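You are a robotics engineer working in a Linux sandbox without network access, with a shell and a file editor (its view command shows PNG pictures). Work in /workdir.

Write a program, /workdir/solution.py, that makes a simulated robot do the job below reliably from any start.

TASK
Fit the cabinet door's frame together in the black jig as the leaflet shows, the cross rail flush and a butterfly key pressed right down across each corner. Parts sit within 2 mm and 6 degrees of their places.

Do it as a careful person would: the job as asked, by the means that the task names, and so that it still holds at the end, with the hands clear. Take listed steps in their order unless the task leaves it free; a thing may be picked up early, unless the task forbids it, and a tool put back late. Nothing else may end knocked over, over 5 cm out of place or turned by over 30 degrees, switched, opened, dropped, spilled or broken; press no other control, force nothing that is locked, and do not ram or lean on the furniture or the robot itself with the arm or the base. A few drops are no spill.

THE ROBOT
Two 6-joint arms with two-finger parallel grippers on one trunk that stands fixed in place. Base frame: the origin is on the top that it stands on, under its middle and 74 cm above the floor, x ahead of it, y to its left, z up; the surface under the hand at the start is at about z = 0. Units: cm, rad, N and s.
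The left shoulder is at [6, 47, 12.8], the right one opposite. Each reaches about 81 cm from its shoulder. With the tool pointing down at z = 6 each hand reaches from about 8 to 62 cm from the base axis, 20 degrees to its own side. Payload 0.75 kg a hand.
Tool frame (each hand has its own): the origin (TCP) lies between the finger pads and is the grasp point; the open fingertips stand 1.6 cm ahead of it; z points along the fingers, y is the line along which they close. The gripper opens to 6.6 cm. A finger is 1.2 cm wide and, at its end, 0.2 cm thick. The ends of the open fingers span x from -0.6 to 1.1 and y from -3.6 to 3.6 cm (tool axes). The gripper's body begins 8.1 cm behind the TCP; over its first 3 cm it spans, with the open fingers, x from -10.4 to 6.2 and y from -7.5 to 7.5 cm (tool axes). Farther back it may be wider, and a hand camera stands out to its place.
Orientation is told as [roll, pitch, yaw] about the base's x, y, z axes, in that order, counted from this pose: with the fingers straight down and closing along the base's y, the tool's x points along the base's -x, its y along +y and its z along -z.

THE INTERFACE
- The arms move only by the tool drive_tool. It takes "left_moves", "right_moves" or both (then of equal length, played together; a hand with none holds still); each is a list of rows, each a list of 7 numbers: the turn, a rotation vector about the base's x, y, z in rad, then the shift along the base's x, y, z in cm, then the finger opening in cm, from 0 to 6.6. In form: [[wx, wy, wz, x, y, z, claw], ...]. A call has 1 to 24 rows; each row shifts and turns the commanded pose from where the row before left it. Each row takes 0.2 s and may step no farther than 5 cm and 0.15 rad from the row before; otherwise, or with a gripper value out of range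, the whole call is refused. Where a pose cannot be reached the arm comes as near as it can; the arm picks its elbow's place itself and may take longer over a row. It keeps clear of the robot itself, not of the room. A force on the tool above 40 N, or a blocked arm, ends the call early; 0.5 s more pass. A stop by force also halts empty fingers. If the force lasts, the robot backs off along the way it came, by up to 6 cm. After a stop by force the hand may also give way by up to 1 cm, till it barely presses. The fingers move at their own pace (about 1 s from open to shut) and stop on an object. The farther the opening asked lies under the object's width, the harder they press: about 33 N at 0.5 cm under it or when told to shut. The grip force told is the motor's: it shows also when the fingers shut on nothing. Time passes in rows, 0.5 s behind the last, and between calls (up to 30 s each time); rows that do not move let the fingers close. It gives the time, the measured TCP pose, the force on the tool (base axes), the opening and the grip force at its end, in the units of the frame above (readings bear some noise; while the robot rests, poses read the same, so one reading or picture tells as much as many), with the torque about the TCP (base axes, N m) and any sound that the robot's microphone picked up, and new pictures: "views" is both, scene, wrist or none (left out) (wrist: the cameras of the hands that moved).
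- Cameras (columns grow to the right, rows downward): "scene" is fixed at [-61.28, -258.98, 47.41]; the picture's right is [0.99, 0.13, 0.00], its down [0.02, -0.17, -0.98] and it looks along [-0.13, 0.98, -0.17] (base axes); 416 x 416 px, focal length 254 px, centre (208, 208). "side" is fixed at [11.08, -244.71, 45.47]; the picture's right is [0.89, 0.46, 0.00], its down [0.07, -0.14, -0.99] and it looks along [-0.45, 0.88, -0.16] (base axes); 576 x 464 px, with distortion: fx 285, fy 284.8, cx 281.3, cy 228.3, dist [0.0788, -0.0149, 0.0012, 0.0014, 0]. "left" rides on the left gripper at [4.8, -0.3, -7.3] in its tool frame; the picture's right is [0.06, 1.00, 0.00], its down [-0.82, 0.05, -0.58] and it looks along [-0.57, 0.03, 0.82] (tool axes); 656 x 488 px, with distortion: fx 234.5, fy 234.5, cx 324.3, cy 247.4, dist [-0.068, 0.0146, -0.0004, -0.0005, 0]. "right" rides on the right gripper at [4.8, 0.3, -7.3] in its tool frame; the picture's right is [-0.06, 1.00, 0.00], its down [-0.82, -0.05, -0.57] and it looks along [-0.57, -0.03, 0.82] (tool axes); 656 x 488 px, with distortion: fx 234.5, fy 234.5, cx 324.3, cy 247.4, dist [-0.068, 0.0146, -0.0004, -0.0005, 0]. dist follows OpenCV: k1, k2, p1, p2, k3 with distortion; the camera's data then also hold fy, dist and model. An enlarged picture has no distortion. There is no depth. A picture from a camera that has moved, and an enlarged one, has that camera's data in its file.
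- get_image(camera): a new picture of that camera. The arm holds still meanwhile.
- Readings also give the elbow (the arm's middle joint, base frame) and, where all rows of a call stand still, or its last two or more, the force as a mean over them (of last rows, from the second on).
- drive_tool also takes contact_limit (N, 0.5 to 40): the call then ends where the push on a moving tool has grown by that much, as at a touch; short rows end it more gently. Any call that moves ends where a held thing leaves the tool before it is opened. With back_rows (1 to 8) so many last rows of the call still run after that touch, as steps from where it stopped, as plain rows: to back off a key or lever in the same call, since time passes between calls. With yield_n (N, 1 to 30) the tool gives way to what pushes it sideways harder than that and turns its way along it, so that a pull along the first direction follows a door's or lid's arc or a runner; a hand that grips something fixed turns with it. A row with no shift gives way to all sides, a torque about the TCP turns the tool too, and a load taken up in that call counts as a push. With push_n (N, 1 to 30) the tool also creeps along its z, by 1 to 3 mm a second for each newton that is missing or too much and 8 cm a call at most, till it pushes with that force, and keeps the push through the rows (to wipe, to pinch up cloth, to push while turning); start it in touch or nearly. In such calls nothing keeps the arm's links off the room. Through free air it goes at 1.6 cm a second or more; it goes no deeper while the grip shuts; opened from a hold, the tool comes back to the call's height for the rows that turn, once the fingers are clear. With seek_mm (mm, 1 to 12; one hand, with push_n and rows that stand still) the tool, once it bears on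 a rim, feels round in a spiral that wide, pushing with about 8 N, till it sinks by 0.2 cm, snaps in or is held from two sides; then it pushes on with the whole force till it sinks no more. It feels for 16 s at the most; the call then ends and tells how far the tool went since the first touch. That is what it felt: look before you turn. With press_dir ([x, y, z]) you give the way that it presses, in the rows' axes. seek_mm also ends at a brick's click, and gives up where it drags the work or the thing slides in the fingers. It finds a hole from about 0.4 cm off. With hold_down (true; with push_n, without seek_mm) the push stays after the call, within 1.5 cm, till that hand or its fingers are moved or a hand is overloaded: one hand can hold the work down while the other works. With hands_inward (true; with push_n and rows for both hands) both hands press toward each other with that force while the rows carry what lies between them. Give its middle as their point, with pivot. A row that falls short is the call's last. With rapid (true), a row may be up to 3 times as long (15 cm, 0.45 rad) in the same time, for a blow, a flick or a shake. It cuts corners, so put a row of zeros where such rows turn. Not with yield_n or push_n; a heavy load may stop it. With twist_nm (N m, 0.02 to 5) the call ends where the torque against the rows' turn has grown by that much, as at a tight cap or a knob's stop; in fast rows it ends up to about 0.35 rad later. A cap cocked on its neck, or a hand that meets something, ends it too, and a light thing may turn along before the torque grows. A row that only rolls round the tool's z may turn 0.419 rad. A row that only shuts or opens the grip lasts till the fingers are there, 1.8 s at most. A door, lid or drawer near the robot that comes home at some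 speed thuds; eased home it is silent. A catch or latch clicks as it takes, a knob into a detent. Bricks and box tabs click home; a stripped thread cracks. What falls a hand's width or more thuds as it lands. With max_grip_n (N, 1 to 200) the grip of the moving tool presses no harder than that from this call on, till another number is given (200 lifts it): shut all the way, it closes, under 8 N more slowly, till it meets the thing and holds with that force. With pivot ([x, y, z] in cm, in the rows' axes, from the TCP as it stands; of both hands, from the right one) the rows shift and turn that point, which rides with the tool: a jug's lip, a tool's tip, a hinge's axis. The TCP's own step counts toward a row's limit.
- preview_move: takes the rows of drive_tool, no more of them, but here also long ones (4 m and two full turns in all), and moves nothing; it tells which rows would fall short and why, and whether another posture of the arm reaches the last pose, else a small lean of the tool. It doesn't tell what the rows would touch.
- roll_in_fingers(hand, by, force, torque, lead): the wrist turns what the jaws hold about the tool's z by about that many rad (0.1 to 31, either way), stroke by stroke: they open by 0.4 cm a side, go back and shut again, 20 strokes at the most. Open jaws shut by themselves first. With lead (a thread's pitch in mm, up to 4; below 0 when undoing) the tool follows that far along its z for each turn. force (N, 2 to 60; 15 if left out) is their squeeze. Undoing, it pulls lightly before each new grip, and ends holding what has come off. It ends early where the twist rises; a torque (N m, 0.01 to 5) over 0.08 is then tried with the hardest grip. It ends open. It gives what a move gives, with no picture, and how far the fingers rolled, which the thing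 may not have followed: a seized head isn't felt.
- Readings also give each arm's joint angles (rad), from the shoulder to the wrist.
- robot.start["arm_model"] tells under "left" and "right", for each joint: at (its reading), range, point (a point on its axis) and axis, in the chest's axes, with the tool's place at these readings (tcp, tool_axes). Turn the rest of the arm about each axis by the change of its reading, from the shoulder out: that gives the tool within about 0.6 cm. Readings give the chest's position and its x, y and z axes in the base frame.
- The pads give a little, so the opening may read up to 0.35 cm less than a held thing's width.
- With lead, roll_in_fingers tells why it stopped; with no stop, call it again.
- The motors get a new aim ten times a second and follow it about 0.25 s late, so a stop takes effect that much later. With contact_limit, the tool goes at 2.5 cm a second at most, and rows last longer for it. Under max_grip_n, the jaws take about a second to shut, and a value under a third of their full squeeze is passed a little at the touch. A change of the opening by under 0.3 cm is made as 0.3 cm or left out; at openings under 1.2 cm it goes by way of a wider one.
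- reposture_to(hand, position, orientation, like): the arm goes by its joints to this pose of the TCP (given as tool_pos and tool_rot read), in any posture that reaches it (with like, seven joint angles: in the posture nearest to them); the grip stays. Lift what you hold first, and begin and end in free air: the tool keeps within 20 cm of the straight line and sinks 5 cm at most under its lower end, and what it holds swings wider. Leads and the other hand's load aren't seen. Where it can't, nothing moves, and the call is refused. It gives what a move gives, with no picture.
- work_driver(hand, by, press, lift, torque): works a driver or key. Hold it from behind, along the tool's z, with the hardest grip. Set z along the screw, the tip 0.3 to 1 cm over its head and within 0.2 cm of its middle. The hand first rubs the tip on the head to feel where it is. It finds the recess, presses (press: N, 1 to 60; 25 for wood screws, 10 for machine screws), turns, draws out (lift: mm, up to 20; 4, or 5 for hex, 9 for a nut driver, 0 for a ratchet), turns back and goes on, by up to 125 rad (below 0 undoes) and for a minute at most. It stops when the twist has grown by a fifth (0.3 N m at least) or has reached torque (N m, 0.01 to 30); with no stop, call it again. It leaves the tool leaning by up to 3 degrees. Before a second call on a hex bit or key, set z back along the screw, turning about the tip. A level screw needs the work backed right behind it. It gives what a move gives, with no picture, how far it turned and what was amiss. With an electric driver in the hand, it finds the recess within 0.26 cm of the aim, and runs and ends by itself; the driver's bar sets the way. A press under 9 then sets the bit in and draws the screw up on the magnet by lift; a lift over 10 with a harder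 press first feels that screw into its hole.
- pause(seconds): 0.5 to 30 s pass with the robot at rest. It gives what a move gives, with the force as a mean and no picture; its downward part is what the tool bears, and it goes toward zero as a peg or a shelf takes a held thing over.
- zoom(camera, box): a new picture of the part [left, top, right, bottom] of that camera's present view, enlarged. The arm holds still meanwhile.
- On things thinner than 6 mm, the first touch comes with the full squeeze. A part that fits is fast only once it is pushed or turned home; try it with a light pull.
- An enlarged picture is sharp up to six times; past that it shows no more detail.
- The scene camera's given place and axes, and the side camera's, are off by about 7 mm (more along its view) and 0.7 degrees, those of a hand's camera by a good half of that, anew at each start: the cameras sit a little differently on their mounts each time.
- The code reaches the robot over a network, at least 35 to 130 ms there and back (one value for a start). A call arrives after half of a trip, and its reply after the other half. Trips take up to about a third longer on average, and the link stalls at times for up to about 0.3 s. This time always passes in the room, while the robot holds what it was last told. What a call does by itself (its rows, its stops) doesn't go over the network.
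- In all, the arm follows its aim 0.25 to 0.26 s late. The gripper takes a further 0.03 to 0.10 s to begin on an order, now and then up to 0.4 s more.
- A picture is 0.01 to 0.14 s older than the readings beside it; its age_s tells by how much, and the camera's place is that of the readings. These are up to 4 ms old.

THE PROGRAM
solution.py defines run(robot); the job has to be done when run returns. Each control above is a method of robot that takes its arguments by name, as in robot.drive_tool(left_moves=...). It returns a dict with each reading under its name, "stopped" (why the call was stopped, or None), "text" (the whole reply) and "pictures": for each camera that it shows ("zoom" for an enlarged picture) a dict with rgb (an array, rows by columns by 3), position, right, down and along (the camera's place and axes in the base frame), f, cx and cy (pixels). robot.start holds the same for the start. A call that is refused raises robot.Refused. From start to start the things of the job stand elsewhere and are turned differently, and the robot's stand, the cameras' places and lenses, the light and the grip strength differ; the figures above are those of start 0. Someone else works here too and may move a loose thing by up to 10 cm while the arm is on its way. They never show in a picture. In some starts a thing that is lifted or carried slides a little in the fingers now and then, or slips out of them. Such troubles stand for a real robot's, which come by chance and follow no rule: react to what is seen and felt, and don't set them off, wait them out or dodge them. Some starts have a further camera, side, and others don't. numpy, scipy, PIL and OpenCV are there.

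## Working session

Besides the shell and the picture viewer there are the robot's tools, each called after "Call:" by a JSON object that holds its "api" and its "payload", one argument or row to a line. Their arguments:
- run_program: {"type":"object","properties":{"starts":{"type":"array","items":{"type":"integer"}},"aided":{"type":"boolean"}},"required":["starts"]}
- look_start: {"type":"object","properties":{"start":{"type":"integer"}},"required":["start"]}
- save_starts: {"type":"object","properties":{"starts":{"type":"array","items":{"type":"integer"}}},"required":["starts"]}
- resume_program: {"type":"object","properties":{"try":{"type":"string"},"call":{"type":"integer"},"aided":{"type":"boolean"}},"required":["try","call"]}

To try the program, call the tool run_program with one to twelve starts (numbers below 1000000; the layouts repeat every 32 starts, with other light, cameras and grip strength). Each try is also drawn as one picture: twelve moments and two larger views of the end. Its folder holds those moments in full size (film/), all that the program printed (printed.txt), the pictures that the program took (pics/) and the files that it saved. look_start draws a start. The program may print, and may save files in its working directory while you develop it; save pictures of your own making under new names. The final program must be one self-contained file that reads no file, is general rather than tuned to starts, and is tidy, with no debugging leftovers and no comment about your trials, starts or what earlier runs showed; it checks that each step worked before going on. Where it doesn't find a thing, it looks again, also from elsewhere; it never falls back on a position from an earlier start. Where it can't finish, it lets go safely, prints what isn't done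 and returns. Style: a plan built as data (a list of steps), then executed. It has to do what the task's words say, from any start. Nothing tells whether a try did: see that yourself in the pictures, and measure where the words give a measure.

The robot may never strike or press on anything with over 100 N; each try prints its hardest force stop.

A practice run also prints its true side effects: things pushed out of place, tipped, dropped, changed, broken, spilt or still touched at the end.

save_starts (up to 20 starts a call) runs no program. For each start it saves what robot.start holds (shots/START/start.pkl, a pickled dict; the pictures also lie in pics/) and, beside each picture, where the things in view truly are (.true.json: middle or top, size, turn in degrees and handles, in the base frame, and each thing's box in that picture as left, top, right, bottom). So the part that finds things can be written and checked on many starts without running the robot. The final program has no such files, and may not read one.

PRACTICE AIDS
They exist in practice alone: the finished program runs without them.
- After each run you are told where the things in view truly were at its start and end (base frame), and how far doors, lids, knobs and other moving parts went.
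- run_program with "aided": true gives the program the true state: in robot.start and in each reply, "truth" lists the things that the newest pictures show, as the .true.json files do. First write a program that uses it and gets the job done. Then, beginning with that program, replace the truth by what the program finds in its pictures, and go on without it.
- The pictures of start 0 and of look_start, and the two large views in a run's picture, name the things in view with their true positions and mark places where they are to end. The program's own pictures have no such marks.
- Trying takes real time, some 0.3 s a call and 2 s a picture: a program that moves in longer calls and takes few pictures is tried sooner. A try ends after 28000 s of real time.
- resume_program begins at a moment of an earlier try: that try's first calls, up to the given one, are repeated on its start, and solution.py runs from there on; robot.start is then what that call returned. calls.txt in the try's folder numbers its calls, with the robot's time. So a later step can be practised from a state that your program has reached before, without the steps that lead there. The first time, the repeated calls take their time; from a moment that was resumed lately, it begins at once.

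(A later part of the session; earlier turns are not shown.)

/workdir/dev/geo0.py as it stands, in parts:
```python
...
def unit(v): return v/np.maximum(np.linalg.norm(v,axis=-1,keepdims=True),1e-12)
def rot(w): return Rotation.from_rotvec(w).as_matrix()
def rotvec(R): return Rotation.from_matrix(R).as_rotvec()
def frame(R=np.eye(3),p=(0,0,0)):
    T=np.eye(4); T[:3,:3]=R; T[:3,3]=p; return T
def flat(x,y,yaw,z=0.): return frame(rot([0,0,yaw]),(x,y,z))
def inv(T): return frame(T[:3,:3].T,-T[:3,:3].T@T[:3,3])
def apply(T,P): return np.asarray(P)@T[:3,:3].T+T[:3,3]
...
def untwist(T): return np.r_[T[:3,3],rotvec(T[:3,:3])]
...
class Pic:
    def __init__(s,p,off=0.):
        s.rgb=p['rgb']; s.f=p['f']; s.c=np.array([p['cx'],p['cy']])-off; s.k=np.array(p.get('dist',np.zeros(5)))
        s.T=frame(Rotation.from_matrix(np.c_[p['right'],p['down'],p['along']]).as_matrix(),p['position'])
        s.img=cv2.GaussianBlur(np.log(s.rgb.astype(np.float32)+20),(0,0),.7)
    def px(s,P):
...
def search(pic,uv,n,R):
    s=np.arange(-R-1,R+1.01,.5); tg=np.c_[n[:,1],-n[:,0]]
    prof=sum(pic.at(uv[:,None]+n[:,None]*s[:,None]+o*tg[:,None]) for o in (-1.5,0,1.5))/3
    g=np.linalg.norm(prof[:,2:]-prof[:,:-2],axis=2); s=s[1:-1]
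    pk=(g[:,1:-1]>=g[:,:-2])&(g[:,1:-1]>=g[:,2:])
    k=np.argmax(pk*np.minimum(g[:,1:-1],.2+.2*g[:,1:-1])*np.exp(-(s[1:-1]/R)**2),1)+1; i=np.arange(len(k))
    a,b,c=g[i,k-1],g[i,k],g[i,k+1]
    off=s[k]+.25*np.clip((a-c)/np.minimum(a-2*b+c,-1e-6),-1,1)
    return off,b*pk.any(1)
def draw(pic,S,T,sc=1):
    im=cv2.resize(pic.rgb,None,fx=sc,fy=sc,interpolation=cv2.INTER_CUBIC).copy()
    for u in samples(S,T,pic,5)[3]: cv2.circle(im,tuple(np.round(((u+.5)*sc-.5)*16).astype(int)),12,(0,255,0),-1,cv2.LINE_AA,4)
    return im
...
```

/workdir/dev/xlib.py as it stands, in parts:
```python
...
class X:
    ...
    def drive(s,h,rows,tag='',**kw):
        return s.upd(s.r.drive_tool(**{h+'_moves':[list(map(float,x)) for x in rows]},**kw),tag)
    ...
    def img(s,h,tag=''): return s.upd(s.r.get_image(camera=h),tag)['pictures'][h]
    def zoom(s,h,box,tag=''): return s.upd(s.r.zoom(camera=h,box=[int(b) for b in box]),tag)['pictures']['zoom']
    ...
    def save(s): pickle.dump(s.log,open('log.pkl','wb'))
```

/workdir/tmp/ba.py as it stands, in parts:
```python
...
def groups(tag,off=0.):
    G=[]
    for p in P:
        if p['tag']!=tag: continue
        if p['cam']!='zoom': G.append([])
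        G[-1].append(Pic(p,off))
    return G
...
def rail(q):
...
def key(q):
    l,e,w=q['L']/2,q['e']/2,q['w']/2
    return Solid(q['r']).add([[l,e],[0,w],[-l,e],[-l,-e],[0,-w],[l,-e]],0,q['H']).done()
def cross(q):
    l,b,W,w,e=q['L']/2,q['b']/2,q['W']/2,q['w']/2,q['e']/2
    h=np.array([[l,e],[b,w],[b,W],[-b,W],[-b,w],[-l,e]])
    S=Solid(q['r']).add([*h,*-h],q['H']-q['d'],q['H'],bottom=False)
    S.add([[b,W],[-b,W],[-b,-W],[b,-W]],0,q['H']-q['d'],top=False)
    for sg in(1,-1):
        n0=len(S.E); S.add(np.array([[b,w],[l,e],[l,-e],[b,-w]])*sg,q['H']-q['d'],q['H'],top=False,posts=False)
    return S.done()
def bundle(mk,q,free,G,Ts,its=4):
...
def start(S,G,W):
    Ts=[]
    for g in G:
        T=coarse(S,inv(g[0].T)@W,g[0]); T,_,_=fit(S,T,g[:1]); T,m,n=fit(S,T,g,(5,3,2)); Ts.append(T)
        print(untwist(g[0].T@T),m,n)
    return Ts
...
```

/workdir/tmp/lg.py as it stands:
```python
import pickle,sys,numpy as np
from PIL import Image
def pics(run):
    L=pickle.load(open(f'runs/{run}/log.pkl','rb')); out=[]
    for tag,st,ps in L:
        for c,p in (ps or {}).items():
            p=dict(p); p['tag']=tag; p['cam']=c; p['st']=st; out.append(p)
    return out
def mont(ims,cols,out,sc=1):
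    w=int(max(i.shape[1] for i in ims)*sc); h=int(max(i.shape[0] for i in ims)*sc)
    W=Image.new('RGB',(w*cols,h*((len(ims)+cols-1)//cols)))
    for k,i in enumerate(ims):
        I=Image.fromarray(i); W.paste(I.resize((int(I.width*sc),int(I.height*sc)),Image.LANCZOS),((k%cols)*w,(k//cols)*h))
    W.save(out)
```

View /workdir/tmp/a.png

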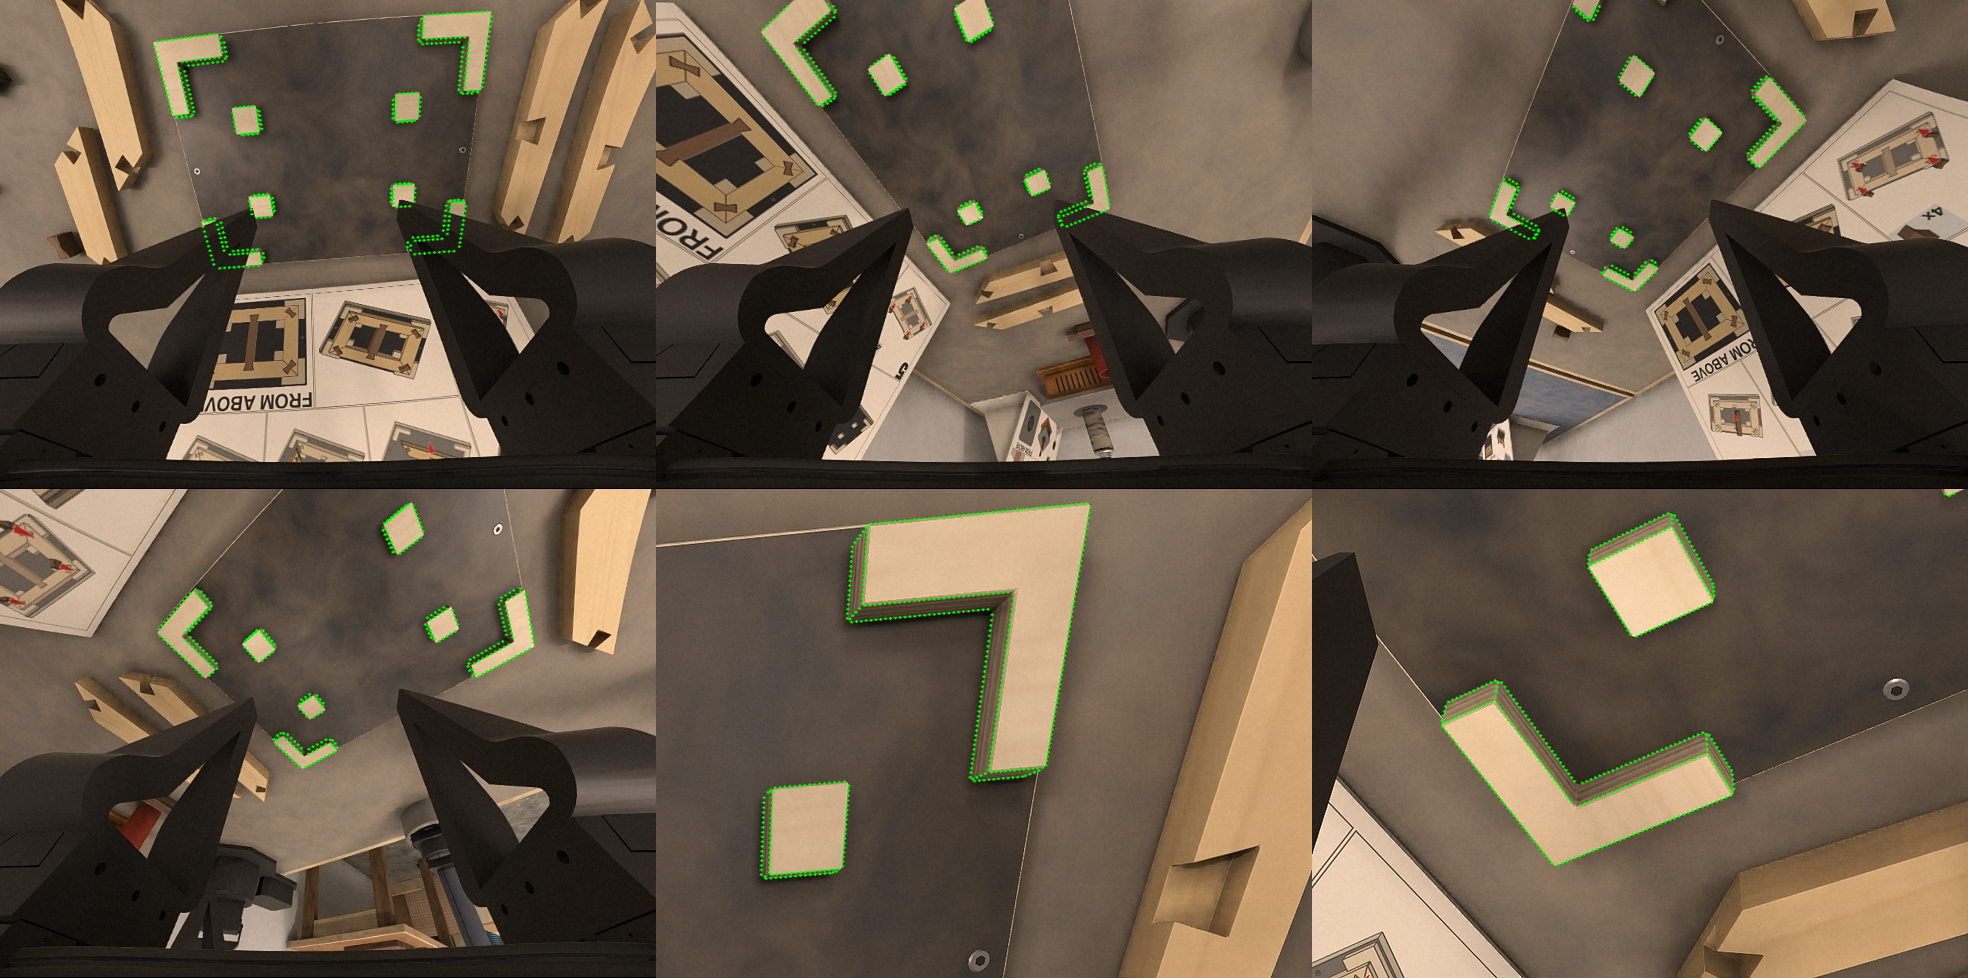

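```bash
cd /workdir; python3 - <<'E'
s=open('dev/geo0.py').read()
s=s.replace("s.img=cv2.GaussianBlur(np.log(s.rgb.astype(np.float32)+20),(0,0),.7)","s.img=cv2.GaussianBlur(s.rgb.astype(np.float32)/100,(0,0),.7)")
s=s.replace("g=np.linalg.norm(prof[:,2:]-prof[:,:-2],axis=2); s=s[1:-1]","g=np.linalg.norm(prof[:,2:]-prof[:,:-2],axis=2)/(.2+prof.mean((1,2)))[:,None]; s=s[1:-1]")
open('dev/geo0.py','w').write(s)
E
for o in 0 0.5 1; do python3 tmp/ba.py $o | grep med; done
cat > tmp/ba2.py <<'E'
from ba import *
ims=[]
G=groups('side',.5)
q=dict(r=.03,L=19,W=4,H=1.8,d=1.,sh=0,o=1,kw=1.1,ke=1.9,kl=1.55)
Ts=start(rail(q),G,flat(28,-26,np.radians(-5)))
q,Ts=bundle(rail,q,'r W H d sh kw ke kl'.split(),G,Ts,7)
ims+=[draw(G[0][1],rail(q),Ts[0]),draw(G[1][1],rail(q),Ts[1])]
G=groups('rail',.5)
q=dict(r=.03,L=26,W=4,H=1.8,d=.9,sh=0,o=-1,kw=1.1,ke=1.9,kl=1.55,dw=1.8,de=2.8,dl=2.)
Ts=start(rail(q),G,flat(34.6,17.5,np.radians(-5))@flat(0,0,np.pi))
q,Ts=bundle(rail,q,'r W H d sh kw ke kl dw de dl'.split(),G,Ts,7)
ims+=[draw(G[1][2],rail(q),Ts[1])]
G=groups('key',.5)
q=dict(r=.04,L=3,e=1.8,w=.9,H=2)
Ts=start(key(q),G,flat(25.3,-38.2,np.radians(110)))
q,Ts=bundle(key,q,'r e w H'.split(),G,Ts,7)
ims+=[draw(G[1][1],key(q),Ts[1])]
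G=groups('cross',.5); G=[G[0],G[1],G[3]]
q=dict(r=.04,L=14.9,b=10.9,W=2.6,w=1.6,e=2.6,H=1.8,d=.9)
Ts=start(cross(q),G,flat(28.7,37.5,np.radians(178)))
q,Ts=bundle(cross,q,'r b W w e H d'.split(),G,Ts,7)
ims+=[draw(G[1][1],cross(q),Ts[1]),draw(G[2][1],cross(q),Ts[2])]
mont(ims,3,'tmp/a.png')
E
PYTHONPATH=tmp python3 tmp/ba2.py
```

```text
{'r': 0.167, 'ax': 9.542, 'ay': 13.05, 'w': 1.795, 'lx': 4.238, 'ly': 4.237, 'h': 1.109, 'sx': 5.489, 'sy': 8.998, 's': 2.421, 'h2': 0.907} med 0.21956697490846838 5543
{'r': 0.166, 'ax': 9.543, 'ay': 13.05, 'w': 1.794, 'lx': 4.24, 'ly': 4.237, 'h': 1.109, 'sx': 5.488, 'sy': 8.997, 's': 2.421, 'h2': 0.907} med 0.20115293211854346 5542
{'r': 0.166, 'ax': 9.543, 'ay': 13.05, 'w': 1.795, 'lx': 4.242, 'ly': 4.238, 'h': 1.106, 'sx': 5.487, 'sy': 8.996, 's': 2.421, 'h2': 0.906} med 0.21510807651143665 5461Traceback (most recent call last):
  File "/workdir/tmp/ba2.py", line 1, in <module>
    from ba import *
  File "/workdir/tmp/ba.py", line 2, in <module>
    from lg import *; from geo0 import *
                      ^^^^^^^^^^^^^^^^^^
  File "/workdir/dev/geo0.py", line 1, in <module>
    import numpy as np, cv2
ModuleNotFoundError: No module named 'cv2'
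```

View /workdir/tmp/a.png

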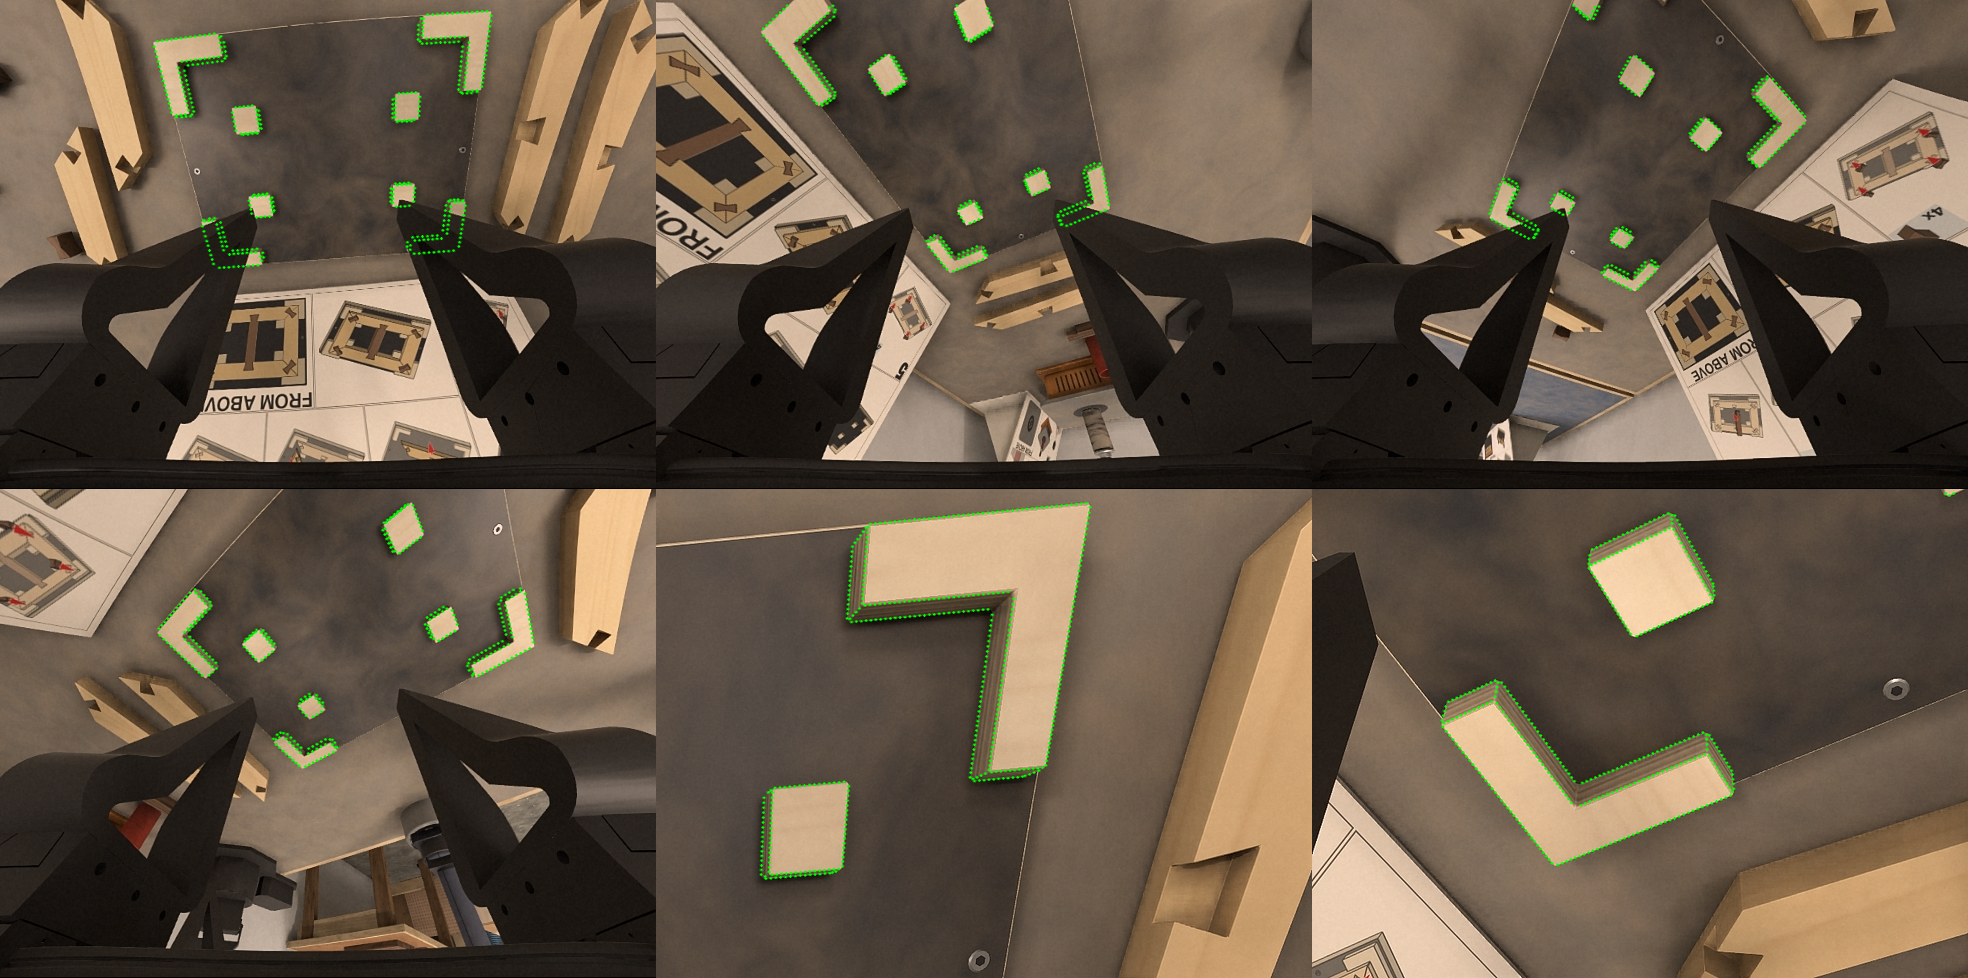

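```bash
cd /workdir; python3 tmp/ba2.py
```

```text
[ 27.323 -26.894  -0.709  -0.037   0.036  -0.053] 0.0680285945406172 304
[ 26.574 -26.187  -0.925  -0.034   0.039  -0.047] 0.026835151727336977 429
[ 28.248 -27.851  -0.464  -0.046   0.007  -0.061] 0.03013433325673614 444
{'r': 0.276, 'L': 19.0, 'W': 4.017, 'H': 1.958, 'd': 0.767, 'sh': -0.064, 'o': 1.0, 'kw': 1.026, 'ke': 1.749, 'kl': 1.562} med 0.10675629276397257 1033
[33.466 16.915  0.671 -0.081 -0.025 -3.127] 0.05520765730977431 884
[33.455 17.737 -0.226 -0.073 -0.025 -3.115] 0.04034900632260708 1297
[33.336 17.424  0.2   -0.112 -0.065 -3.115] 0.02543653365219007 1409
{'r': 0.056, 'L': 26.0, 'W': 3.994, 'H': 1.855, 'd': 0.94, 'sh': 0.012, 'o': -1.0, 'kw': 1.05, 'ke': 1.9, 'kl': 1.532, 'dw': 1.709, 'de': 2.711, 'dl': 2.01} med 0.13071728295308987 3472
[ 25.249 -38.991  -0.792   0.019   0.226   1.944] 0.1364161563908602 224
[ 25.397 -36.549  -1.063   0.054   0.021   1.979] 0.16036598694279805 325
[ 26.561 -40.819  -0.818   0.024   0.014   1.941] 0.07507005747456323 238
[ 24.917 -39.87   -0.347   0.      0.02    1.96 ] 0.18286613203979646 328
{'r': 0.109, 'L': 3.0, 'e': 1.71, 'w': 0.886, 'H': 1.969} med 0.30118949057290784 1147
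[27.878 36.191  0.502 -0.068  0.012 -3.073] 0.17880209939183694 623
[28.874 36.398  0.965 -0.069 -0.115 -3.075] 0.11297040494300971 655
[28.228 36.609  0.41  -0.13  -0.023 -3.081] 0.08661577857334153 792
{'r': -0.0, 'L': 14.9, 'b': 10.905, 'W': 2.551, 'w': 1.531, 'e': 2.557, 'H': 1.834, 'd': 0.851} med 0.3143388889304646 2030
```

```bash
cd /workdir; cat > dev/kin0.py <<'E'
from geo0 import *
R0=np.diag([-1.,1,-1])
J6=[0,1,3,4,5,6]
class Kin:
    def __init__(s,start,h):
        m=start['arm_model'][h]; s.h=h; ch=np.array(start['chest position'])
        s.q0=np.array(m['at'])[J6]; s.P=np.array(m['point'])[J6]+ch; s.A=unit(np.array(m['axis'])[J6]); s.lim=np.array(m['range'])[J6]
        s.T0=frame(Rotation.from_matrix(np.array(m['tool_axes']).T).as_matrix(),np.array(m['tcp'])+ch)
    def fk(s,q):
        T=np.eye(4); ax=[];pt=[]
        for a,p,d in zip(s.A,s.P,q-s.q0):
            ax.append(T[:3,:3]@a); pt.append(apply(T,p)); R=rot(a*d); T=T@frame(R,p-R@p)
        T=T@s.T0; ax=np.array(ax)
        return T,np.r_[np.cross(ax,T[:3,3]-np.array(pt)).T,ax.T]
    def ik(s,G,q):
        q=q.copy()
        for i in range(30):
            T,J=s.fk(q); e=np.r_[G[:3,3]-T[:3,3],rotvec(G[:3,:3]@T[:3,:3].T)]
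            d=np.linalg.solve(J,e); q+=d/max(1,abs(d).max()/.3)
            if abs(d).max()<1e-7: break
        return q
def read(st,h): return frame(Rotation.from_euler('xyz',st[h+'_tool_rot']).as_matrix()@R0,st[h+'_tool_pos'])
def joints(st,h): return np.array(st[h+'_joint angles'])[J6]
E
cat > tmp/fr.py <<'E'
import sys; sys.path[:0]=['tmp','dev']
from lg import *; from kin0 import *
np.set_printoptions(precision=1,suppress=True,linewidth=170,formatter={'float':lambda x:f'{x:6.1f}'})
L=pickle.load(open('runs/004_start0/log.pkl','rb'))
s0=pickle.load(open('shots/0/start.pkl','rb')); h='right'; K=Kin(s0,h)
steps=[[0,0,0]]*3
for sz,n in((.1,8),(1,2)):
  for ax in range(3):
    for sg in(1,-1):
        for i in range(n):
            d=[0,0,0]; d[ax]=sz*sg; steps.append(d)
C=frame(R0,[33,-12,10]); qp=None
for (tag,st,_),d in zip(L[1:],[[0,0,0]]+steps):
    C[:3,3]+=d; q=joints(st,h); T=read(st,h); qr=K.ik(T,q); qc=K.ik(C,q)
    F=np.r_[st[h+'_contact_force'],np.array(st[h+'_torque'])*100]; tau=K.fk(q)[1].T@F/100
    if qp is None: qp=qr; print((K.fk(q)[0][:3,3]-T[:3,3])*10)
    print(str(d).ljust(13),'dq',(qr-qp)*1e3,'lag',(qc-qr)*1e3,'tau',tau); qp=qr
E
python3 tmp/fr.py
```

```text
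[  -0.4    0.1    0.2]
[0, 0, 0]     dq [   0.0    0.0    0.0    0.0    0.0    0.0] lag [  -1.3   14.6  -25.4    4.8   -3.4   -2.7] tau [  -0.2    0.7    3.0   -0.1    1.9   -0.1]
[0, 0, 0]     dq [  -0.2    2.2   -2.0   -0.0   -0.2   -0.2] lag [  -1.1   12.4  -23.4    4.8   -3.1   -2.5] tau [  -0.2    0.7    3.2   -0.1    2.1   -0.1]
[0, 0, 0]     dq [  -0.2   -1.1    1.3    0.4   -2.4   -0.4] lag [  -0.9   13.4  -24.6    4.4   -0.8   -2.2] tau [   0.2    0.6    2.7    0.1    1.7   -0.1]
[0, 0, 0]     dq [  -0.2   -0.0   -0.7   -0.0    0.7   -0.2] lag [  -0.7   13.5  -24.0    4.4   -1.4   -2.0] tau [  -0.1    1.0    3.0   -0.0    1.7   -0.1]
[0.1, 0, 0]   dq [  -0.2    4.4   -6.4   -0.0    2.0   -0.2] lag [  -2.2   11.1  -20.6    4.4   -2.4   -3.6] tau [   0.4    0.9    3.3    0.2    2.0   -0.1]
[0.1, 0, 0]   dq [  -0.0    5.0   -3.1   -0.0   -1.9   -0.0] lag [  -4.0    8.0  -20.5    4.4    0.6   -5.3] tau [  -0.1    0.9    3.2   -0.0    1.9   -0.0]
[0.1, 0, 0]   dq [   0.0    4.9   -7.2    0.0    2.3    0.0] lag [  -5.8    5.1  -16.4    4.4   -0.7   -7.1] tau [   0.2    0.7    3.3    0.2    2.0    0.0]
[0.1, 0, 0]   dq [   0.5    1.5   -2.3   -1.0   -1.2    0.8] lag [  -8.1    5.7  -17.2    5.4    1.6   -9.8] tau [   0.5    0.9    3.3    0.3    1.9    0.1]
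[0.1, 0, 0]   dq [  -2.7    0.2   -4.2    1.9    1.6   -1.3] lag [  -7.2    7.4  -16.1    3.5    1.1  -10.2] tau [   0.3    0.9    3.1    0.2    1.8    0.2]
[0.1, 0, 0]   dq [  -1.3    2.1   -0.8   -1.3    0.3   -0.9] lag [  -7.7    7.3  -18.4    4.7    2.0  -11.1] tau [   0.6    0.5    2.9    0.3    1.9    0.1]
[0.1, 0, 0]   dq [  -3.5    3.0   -4.7   -0.0    1.7   -3.5] lag [  -6.0    6.3  -16.8    4.8    1.4   -9.4] tau [   0.4    0.9    3.2    0.3    1.8    0.2]
[0.1, 0, 0]   dq [  -0.1    3.3   -5.5    0.0    2.2   -0.1] lag [  -7.6    5.0  -14.5    4.8    0.4  -11.0] tau [   0.3    1.1    3.2    0.2    1.7    0.1]
[-0.1, 0, 0]  dq [  -1.8   -1.0    2.3    1.3   -2.8   -2.2] lag [  -4.0    4.0  -13.7    3.5    2.1   -7.1] tau [  -0.1    0.9    2.3    0.1    1.2    0.2]
[-0.1, 0, 0]  dq [   0.0    0.0    0.0    0.0    0.0    0.0] lag [  -2.3    2.0  -10.5    3.5    1.0   -5.3] tau [   0.1    0.2    1.0    0.1    0.6    0.1]
[-0.1, 0, 0]  dq [  -0.3   -0.1    0.1   -0.0   -0.0   -0.3] lag [  -0.2    0.1   -7.5    3.5   -0.1   -3.2] tau [  -0.5   -0.2   -0.1   -0.3    0.1   -0.0]
[-0.1, 0, 0]  dq [   0.2   -0.2    0.3    0.0   -0.1    0.2] lag [   1.4   -1.7   -4.8    3.5   -1.1   -1.6] tau [  -0.3   -0.2    0.1   -0.1    0.2    0.0]
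[-0.1, 0, 0]  dq [  -0.0    0.6   -0.5   -0.0   -0.0   -0.0] lag [   3.2   -4.2   -1.2    3.5   -2.1    0.2] tau [  -0.1   -0.6   -1.4   -0.1   -0.7   -0.1]
[-0.1, 0, 0]  dq [   2.1   -0.7    3.6   -0.0   -2.9    0.1] lag [   2.9   -5.4   -1.7    3.5   -0.4    1.9] tau [  -0.3   -0.7   -2.4   -0.2   -1.4   -0.1]
[-0.1, 0, 0]  dq [   2.4    0.3    1.4   -1.9    0.7    1.0] lag [   2.3   -7.7   -0.1    5.5   -2.2    2.6] tau [  -0.4   -0.6   -2.2   -0.3   -1.2   -0.1]
[-0.1, 0, 0]  dq [   1.7   -0.2    1.7    0.2   -0.1    1.6] lag [   2.4   -9.4    1.2    5.3   -3.1    2.8] tau [  -0.1   -0.2   -2.4   -0.2   -1.6   -0.2]
[0, 0.1, 0]   dq [   1.7    0.1   -0.1    0.0    0.1    3.7] lag [   2.0   -7.0   -2.5    5.2   -1.8    0.5] tau [   0.0   -0.2   -1.0   -0.1   -0.6   -0.1]
[0, 0.1, 0]   dq [   1.4    0.0   -0.1    0.0    0.0    1.4] lag [   2.0   -4.5   -6.4    5.2   -0.5    0.4] tau [  -0.5    0.2   -0.6   -0.3   -0.5   -0.1]
[0, 0.1, 0]   dq [   1.6   -0.4   -0.1    0.0    0.5    1.6] lag [   1.7   -1.6  -10.2    5.2    0.4    0.2] tau [  -0.5    0.4    1.1   -0.3    0.5   -0.1]
[0, 0.1, 0]   dq [   0.2   -0.7    0.8    0.0   -0.1    0.2] lag [   2.9    1.7  -15.0    5.2    1.9    1.3] tau [   0.2    1.2    2.6   -0.0    1.3   -0.1]
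[0, 0.1, 0]   dq [   1.5    0.9   -2.4    0.0    1.5    1.5] lag [   2.7    3.4  -16.6    5.1    1.8    1.2] tau [  -0.3    1.1    3.2   -0.2    1.7   -0.1]
[0, 0.1, 0]   dq [   2.8   -0.0   -3.4   -0.2    2.1    2.8] lag [   1.3    6.0  -17.1    5.3    1.1   -0.3] tau [  -0.3    0.9    3.0   -0.2    1.7   -0.1]
[0, 0.1, 0]   dq [   0.0    3.1   -5.2    0.0    2.1    0.0] lag [   2.6    5.5  -16.0    5.3    0.5    1.0] tau [  -0.1    1.0    3.4   -0.1    2.0   -0.1]
[0, 0.1, 0]   dq [   1.8    0.7   -1.5    0.0    0.8    1.8] lag [   2.1    7.4  -18.5    5.3    1.2    0.6] tau [   0.1    0.9    3.3   -0.1    2.0   -0.1]
[0, -0.1, 0]  dq [   0.0    1.3   -1.6    0.0    0.4    0.0] lag [   0.7    3.5  -12.9    5.3   -0.6   -0.8] tau [  -0.3    0.9    3.0   -0.2    1.7   -0.1]
[0, -0.1, 0]  dq [   0.1    0.3   -0.4    0.0    0.1    0.1] lag [  -0.7    0.7   -8.5    5.3   -2.2   -2.3] tau [   0.1    0.2    1.3   -0.0    0.8   -0.1]
[0, -0.1, 0]  dq [   0.0    0.0    0.0    0.0    0.0    0.0] lag [  -2.1   -1.9   -4.5    5.3   -3.6   -3.7] tau [  -0.1    0.3    0.4   -0.1    0.2   -0.0]
[0, -0.1, 0]  dq [   0.0    0.0    0.0    0.0    0.0    0.0] lag [  -3.5   -4.4   -0.5    5.3   -5.1   -5.0] tau [  -0.2   -0.5   -1.1   -0.1   -0.5    0.0]
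[0, -0.1, 0]  dq [  -0.1    1.1   -1.0   -0.0   -0.1   -0.1] lag [  -4.7   -8.1    4.5    5.3   -6.4   -6.3] tau [   0.3   -0.6   -2.0    0.1   -1.1   -0.0]
[0, -0.1, 0]  dq [   0.5   -1.5    4.7    0.0   -3.3    0.5] lag [  -6.6   -9.2    3.7    5.3   -4.5   -8.2] tau [   0.2   -0.7   -2.5    0.2   -1.4    0.0]
[0, -0.1, 0]  dq [  -1.2   -0.3    7.2    0.6   -2.7   -1.4] lag [  -6.8  -11.4    0.5    4.7   -3.2   -8.2] tau [   0.3   -0.1   -2.7    0.2   -1.8    0.1]
[0, -0.1, 0]  dq [   0.1   -0.5    8.8    0.4   -5.6    0.0] lag [  -8.3  -13.5   -4.5    4.3    0.9   -9.6] tau [  -0.1    0.2   -3.0    0.0   -2.2    0.1]
[0, 0, 0.1]   dq [  -0.1   -2.9    2.4   -0.8   -5.1    0.2] lag [  -8.2  -11.5   -8.8    5.1    9.0   -9.8] tau [   0.3    0.3   -2.7    0.2   -2.1    0.1]
[0, 0, 0.1]   dq [  -0.5    0.0   -1.8    1.2    5.2   -1.0] lag [  -7.7  -12.6   -8.9    3.9    6.8   -8.8] tau [   0.7    0.6   -2.1    0.4   -1.9    0.1]
[0, 0, 0.1]   dq [   0.1   -1.6    1.6    0.6    4.3   -0.1] lag [  -7.8  -11.9  -12.5    3.3    5.4   -8.7] tau [   0.4    1.6    0.4    0.2   -0.6    0.1]
[0, 0, 0.1]   dq [  -0.1    0.7   -1.7   -0.9    5.4    0.1] lag [  -7.7  -13.6  -12.7    4.1    3.0   -8.9] tau [   0.4    1.7    1.0    0.2   -0.2    0.1]
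[0, 0, 0.1]   dq [  -0.2   -1.9    1.2   -0.4   -2.1   -0.0] lag [  -7.5  -12.7  -15.9    4.5    8.0   -8.8] tau [   0.5    1.3   -0.1    0.3   -0.7    0.1]
[0, 0, 0.1]   dq [   0.2   -1.0   -1.2   -0.2    5.8    0.2] lag [  -7.7  -12.6  -16.7    4.8    5.2   -9.0] tau [   0.3    2.0    1.2    0.3   -0.2    0.1]
[0, 0, 0.1]   dq [  -0.4   -3.6    1.4    0.2   -1.3   -0.5] lag [  -7.3   -9.9  -20.1    4.5    9.5   -8.6] tau [   0.2    1.7    0.4    0.2   -0.6    0.1]
[0, 0, 0.1]   dq [  -0.0   -0.4   -2.2   -0.4    4.8    0.1] lag [  -7.2  -10.5  -19.9    5.0    7.7   -8.6] tau [  -0.1    1.8    1.2   -0.0   -0.1    0.0]
[0, 0, -0.1]  dq [   0.3    0.3   -1.2   -0.8    0.3    0.5] lag [  -7.5   -9.9  -16.7    5.8    4.4   -9.1] tau [   0.2    1.0    0.1    0.2   -0.3    0.1]
[0, 0, -0.1]  dq [  -0.2    0.3   -1.6    0.9   -3.1   -0.4] lag [  -7.3   -9.2  -13.1    4.9    4.6   -8.7] tau [   0.6    0.7   -0.6    0.4   -0.7    0.1]
[0, 0, -0.1]  dq [  -0.2   -1.1    1.3    0.2   -3.8   -0.3] lag [  -7.1   -7.2  -12.4    4.7    5.4   -8.4] tau [   0.2    0.3   -0.9    0.1   -0.7    0.1]
[0, 0, -0.1]  dq [   0.2   -0.4    1.4   -0.4   -3.7    0.4] lag [  -7.3   -5.8  -11.8    5.1    6.2   -8.8] tau [   0.2    0.3   -0.6    0.2   -0.5    0.1]
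[0, 0, -0.1]  dq [  -0.0   -0.1   -0.2   -0.4   -2.5    0.1] lag [  -7.3   -4.7   -9.6    5.5    5.7   -9.0] tau [  -0.1   -0.1   -1.3    0.0   -0.8    0.1]
[0, 0, -0.1]  dq [  -0.1   -0.3    0.4   -0.0   -0.1   -0.1] lag [  -7.1   -3.4   -8.1    5.5    2.9   -8.8] tau [   0.5   -0.0   -1.4    0.3   -0.9    0.1]
[0, 0, -0.1]  dq [  -1.0   -0.4   -0.1    0.7   -5.3   -0.1] lag [  -6.2   -2.0   -6.0    4.8    5.3   -8.7] tau [   0.3   -0.4   -2.0    0.2   -1.2    0.1]
[0, 0, -0.1]  dq [  -0.3    0.0    0.3    0.4   -2.5   -0.4] lag [  -5.9   -1.0   -4.4    4.4    4.8   -8.2] tau [   0.2   -0.7   -1.9    0.2   -1.0    0.1]
[1, 0, 0]     dq [ -17.5    7.7  -14.0   -0.5    8.5  -16.3] lag [  -6.1   11.2  -21.3    4.9    7.4   -9.6] tau [   0.4    0.8    3.1    0.3    1.9    0.1]
[1, 0, 0]     dq [ -17.5   17.7  -26.6   -0.0    8.8  -16.6] lag [  -5.7   14.0  -26.9    4.9   10.3  -10.2] tau [  -0.1    0.8    3.1    0.1    1.8    0.1]
[-1, 0, 0]    dq [   8.3    2.0    7.4    0.6   -3.7    4.1] lag [   3.2   -8.5   -2.0    4.3    2.3    2.9] tau [  -0.3   -0.7   -2.8   -0.3   -1.6   -0.2]
[-1, 0, 0]    dq [  19.9  -13.6   31.6    0.2  -11.5   16.8] lag [   0.9  -14.8   -2.8    4.1    2.8    3.7] tau [  -0.4   -0.2   -3.3   -0.3   -2.2   -0.1]
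[0, 1, 0]     dq [  12.4    0.5  -20.1   -0.8    7.7   14.6] lag [   2.2   10.4  -22.5    4.8    9.4    2.7] tau [  -0.2    0.7    3.1   -0.2    1.9   -0.1]
[0, 1, 0]     dq [  12.6   26.5  -40.9    0.1   14.5   10.5] lag [   2.7   10.2  -23.1    4.8   10.1    5.3] tau [  -0.1    1.1    3.5   -0.1    2.0   -0.1]
[0, -1, 0]    dq [  -1.5   -2.6   28.0    0.3  -14.0    2.4] lag [  -8.9  -13.5   -9.7    4.5    8.9  -10.2] tau [   0.3    0.2   -2.8    0.3   -2.1    0.1]
[0, -1, 0]    dq [ -15.3  -27.5   36.6   -1.9  -10.3  -12.7] lag [  -7.2  -11.6   -6.3    6.4    4.9  -11.1] tau [   0.5   -0.0   -2.9    0.4   -2.0    0.2]
[0, 0, 1]     dq [  -0.6  -10.3    1.1    0.2   20.6   -0.8] lag [  -6.6  -11.0  -27.2    6.2   13.8  -10.3] tau [  -0.1    1.9    1.1    0.0   -0.2    0.2]
[0, 0, 1]     dq [  -0.7   -7.0  -21.7    1.7   29.9   -1.3] lag [  -5.9  -12.9  -26.5    4.5   13.8   -8.9] tau [   0.3    2.2    1.2    0.3   -0.3    0.1]
[0, 0, -1]    dq [   0.6   -0.0    3.6   -1.6  -24.8    1.2] lag [  -6.5   -4.0   -9.1    6.1    8.8  -10.2] tau [   0.1   -0.5   -2.4    0.1   -1.4    0.1]
[0, 0, -1]    dq [  -0.1    0.3   19.8    0.2  -28.7   -0.1] lag [  -6.4    5.4   -9.1    5.9    7.9  -10.2] tau [  -0.2   -1.0   -1.4    0.0   -0.5    0.1]
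```

```bash
cd /workdir; cat > dev/build0.sh <<'E'
(cat dev/geo0.py; grep -v "^from geo0" dev/kin0.py; cat dev/xlib.py; cat $1) > solution.py
E
cat >> dev/xlib.py <<'E'
def down(yaw,lean=0.,roll=0.): return rot([0,0,yaw])@rot([0,lean,0])@rot([roll,0,0])@R0
def solve(K,G):
    d=G[:3,3]-K.P[0]; az=np.arctan2(d[1],d[0]); sg=K.A[0][2]
    yaw=np.arctan2(-G[0,1],G[1,1]); j=(az-yaw)*sg; j=(j+np.pi)%(2*np.pi)-np.pi
    q=K.ik(G,np.array([az*sg,.3,1.5,0,1.3,j]))
    ok=abs(K.fk(q)[0]-G).max()<1e-3 and (q>K.lim[:,0]+.05).all() and (q<K.lim[:,1]-.05).all() and q[2]>.55
    return q if ok else None
def rows_of(K,qs,grip):
    rows=[]
    for a,b in zip(qs,qs[1:]):
        n=1
        while True:
            T=[K.fk(a+(b-a)*t)[0] for t in np.linspace(0,1,n+1)]
            r=np.array([[*rotvec(B[:3,:3]@A[:3,:3].T),*(B[:3,3]-A[:3,3]),grip] for A,B in zip(T,T[1:])])
            if np.linalg.norm(r[:,:3],axis=1).max()<.14 and np.linalg.norm(r[:,3:6],axis=1).max()<4: break
            n+=1
        rows+=list(r)
    return rows
def jgo(x,K,qs,tag='jgo',still=1):
    h=K.h; rows=rows_of(K,qs,x.grip[h])+[[0]*6+[x.grip[h]]]*still
    while rows:
        r=x.drive(h,rows[:24],tag); rows=rows[24:]
        if r['stopped']: print('STOP',r['stopped'])
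def qnow(x,K): return K.ik(read(x.last,K.h),joints(x.last,K.h))
E
cat > tmp/e.py <<'E'
def run(robot):
    x=X(robot); t0=time.time(); rng=np.random.default_rng(0); np.set_printoptions(precision=3,suppress=True,linewidth=150)
    KK={h:Kin(robot.start,h) for h in('left','right')}
    J=np.array([35.5,-5,1.5])
    home={'left':frame(down(0),[25,25,22]),'right':frame(down(0),[25,-35,22])}
    for h,K in KK.items(): jgo(x,K,[qnow(x,K),solve(K,home[h])])
    for h,K in KK.items():
        sg=1 if h=='left' else -1
        jgo(x,K,[qnow(x,K),solve(K,frame(down(0),[20,sg*14,12]))])
        for g in (6.6,5,4,3,2,1,0,6.6):
            x.grip[h]=g; x.drive(h,[[0]*6+[g]]*3); p=x.img(h,'fing'); x.zoom(h,[220,140,430,300],'fing')
        Q=[]
        while len(Q)<26:
            yaw=rng.uniform(-np.pi,np.pi); R=down(yaw,rng.uniform(-.4,.4),rng.uniform(-.1,.1))
            p=J+[rng.uniform(-11,6),rng.uniform(-13,13),rng.uniform(5,14)]
            G=frame(R,p); q=solve(K,G)
            if q is None: continue
            cam=apply(G,[4.8,0,-7.3]); v=unit(J-cam)@R
            if v@[-.15,0,.99]<.88 or apply(G,[0,0,-12])[0]>38: continue
            Q.append(q)
        Q.sort(key=lambda q:q[5])
        for q in Q:
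            q0=qnow(x,K); up=lambda q:K.ik(frame(p=[0,0,4])@K.fk(q)[0],q)
            jgo(x,K,[q0,(q0+q)/2+[0,-.15,.1,0,0,0],q]); x.img(h,'cal')
        q=solve(K,frame(down(-sg*.8,-.15),[30,sg*2-2,8])); jgo(x,K,[qnow(x,K),q])
        dq=np.linalg.solve(K.fk(q)[1],[0,0,1,0,0,0]); print(dq)
        d=np.where(dq>0,1,-1)*np.array([.025,.04,.05,.04,.05,.03])
        qc=q.copy()
        for i in range(12):
            e=np.zeros(6) if i<5 else np.linalg.solve(K.fk(q)[1],[*rng.normal(0,.1,3),*rng.normal(0,.004,3)])
            jgo(x,K,[qc,q+e+d,q+e+d,q+e+d*.4,q+e+d*.1,q+e],still=2); qc=q+e
            T=read(x.last,h); print('rep',untwist(inv(K.fk(qc)[0])@T),(qnow(x,K)-qc)*1000); x.img(h,'rep'); x.log[-1][1]['qc']=qc
        jgo(x,K,[qnow(x,K),solve(K,frame(down(0),[25,sg*10,18])),solve(K,home[h])])
    print(time.time()-t0)
    x.save()
E
sh dev/build0.sh tmp/e.py
```

```text
(no output)
```

Call:
{"api": "run_program", "payload": {
  "starts": [0],
  "aided": true
}}

```text
start 0: the program ran to its end; ended at 202 s after 210 calls; force stops 0; side effects: none; picture: runs/006_start0/film.png
truly, at the start (base frame, cm): long maple rail middle [34.6, 17.5, 0.9], turned 175.0 degrees; long maple rail middle [37.6, 25.2, 0.9], turned 1.0 degrees; short maple side middle [28.0, -26.0, 0.9], turned -5.0 degrees; short maple side middle [39.4, -33.7, 0.9], turned 172.0 degrees; walnut cross rail middle [28.7, 37.5, 0.9], turned 178.0 degrees; walnut butterfly key middle [25.3, -38.2, 1.0], turned 110.0 degrees; walnut butterfly key middle [22.2, -44.6, 1.0], turned 51.0 degrees; walnut butterfly key middle [35.6, -47.4, 1.0], turned 120.0 degrees; walnut butterfly key middle [43.2, -39.6, 1.0], turned 5.0 degrees; cabinet door leaflet middle [62.0,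 -3.3, 13.3], turned -89.0 degrees
truly, at the end (base frame, cm): long maple rail middle [34.6, 17.5, 0.9], turned 175.0 degrees; long maple rail middle [37.6, 25.2, 0.9], turned 1.0 degrees; short maple side middle [28.0, -26.0, 0.9], turned -5.0 degrees; short maple side middle [39.4, -33.7, 0.9], turned 172.0 degrees; walnut cross rail middle [28.7, 37.5, 0.9], turned 178.0 degrees; walnut butterfly key middle [25.3, -38.2, 1.0], turned 110.0 degrees; walnut butterfly key middle [22.2, -44.6, 1.0], turned 51.0 degrees; walnut butterfly key middle [35.6, -47.4, 1.0], turned 120.0 degrees; walnut butterfly key middle [43.2, -39.6, 1.0], turned 5.0 degrees; new sanding sleeve middle [31.0, 43.5, 3.8], turned -90.0 degrees; worn sanding sleeve middle [38.0, 61.0, 12.4], turned -90.0 degrees
[ 0.    -0.009 -0.019  0.001  0.028 -0.002]
rep [ 0.211 -0.414 -0.457  0.001  0.052  0.008] [  2.839  26.3   -64.144  18.897  86.878 -13.016]
rep [-0.027 -0.44  -0.704  0.004  0.045  0.012] [  2.021  26.043 -72.755  19.174  88.322 -18.163]
rep [-0.076 -0.304 -0.616  0.005  0.045  0.006] [ -1.397  26.976 -71.642  20.877  85.733 -16.049]
rep [-0.007 -0.27  -0.586  0.006  0.045  0.008] [ -2.105  24.301 -65.649  22.13   82.031 -19.031]
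rep [ 0.021 -0.348 -0.63   0.005  0.047  0.008] [ -0.292  25.301 -68.885  21.612  86.527 -17.122]
rep [-0.031 -0.395 -0.653  0.002  0.047  0.011] [  1.459  27.496 -73.851  18.094  90.163 -16.954]
rep [ 0.184 -0.352 -0.525  0.001  0.049  0.006] [  1.978  23.483 -61.511  17.527  84.278 -10.883]
rep [-0.084 -0.411 -0.616  0.006  0.05   0.013] [ -0.285  31.612 -80.044  22.406  93.938 -21.637]
rep [-0.107 -0.385 -0.713  0.004  0.042  0.007] [  0.74   26.455 -73.727  18.521  86.182 -14.498]
rep [-0.111 -0.338 -0.773  0.004  0.048  0.006] [ -0.814  28.4   -79.892  21.495  95.318 -16.931]
rep [ 0.016 -0.321 -0.552  0.003  0.049  0.009] [ -0.511  27.34  -70.016  21.252  87.488 -18.69 ]
rep [-0.059 -0.273 -0.683  0.006  0.046  0.011] [ -2.319  26.162 -72.278  22.291  88.133 -22.293]
[-0.    -0.011 -0.017  0.001  0.028 -0.001]
rep [-0.058 -0.224 -1.448 -0.028  0.042 -0.002] [-20.191  -1.465 -51.459  46.058  85.258 -42.871]
rep [ 0.019 -0.365 -1.328 -0.023  0.046 -0.   ] [-21.047  -0.003 -49.705  41.782  87.174 -39.999]
rep [ 0.088 -0.364 -1.348 -0.025  0.04  -0.004] [-20.599  -6.254 -39.447  41.604  77.095 -43.587]
rep [ 0.016 -0.202 -1.378 -0.025  0.041 -0.004] [-17.721  -2.524 -46.961  41.537  81.86  -40.692]
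rep [-0.118 -0.338 -1.479 -0.025  0.038 -0.005] [-20.91   -2.893 -50.299  41.237  82.644 -44.828]
rep [-0.061 -0.403 -1.39  -0.027  0.042 -0.004] [-23.331  -1.686 -48.967  44.649  82.802 -46.341]
rep [ 0.012 -0.288 -1.242 -0.024  0.038 -0.004] [-18.947  -3.625 -40.525  40.396  73.633 -41.649]
rep [ 0.    -0.122 -1.364 -0.024  0.037 -0.006] [-15.405  -3.759 -44.263  39.519  76.163 -39.226]
rep [-0.026 -0.047 -1.315 -0.026  0.04  -0.005] [-15.34   -0.251 -48.653  42.275  79.996 -38.867]
rep [-0.077 -0.153 -1.356 -0.029  0.042 -0.005] [-18.847   0.145 -51.379  46.479  83.263 -44.664]
rep [-0.139 -0.203 -1.373 -0.028  0.043 -0.004] [-20.483   1.653 -54.662  47.103  85.411 -45.672]
rep [-0.085 -0.171 -1.375 -0.029  0.041 -0.002] [-19.237  -0.787 -50.617  46.998  82.35  -42.931]
113.1125168800354
```

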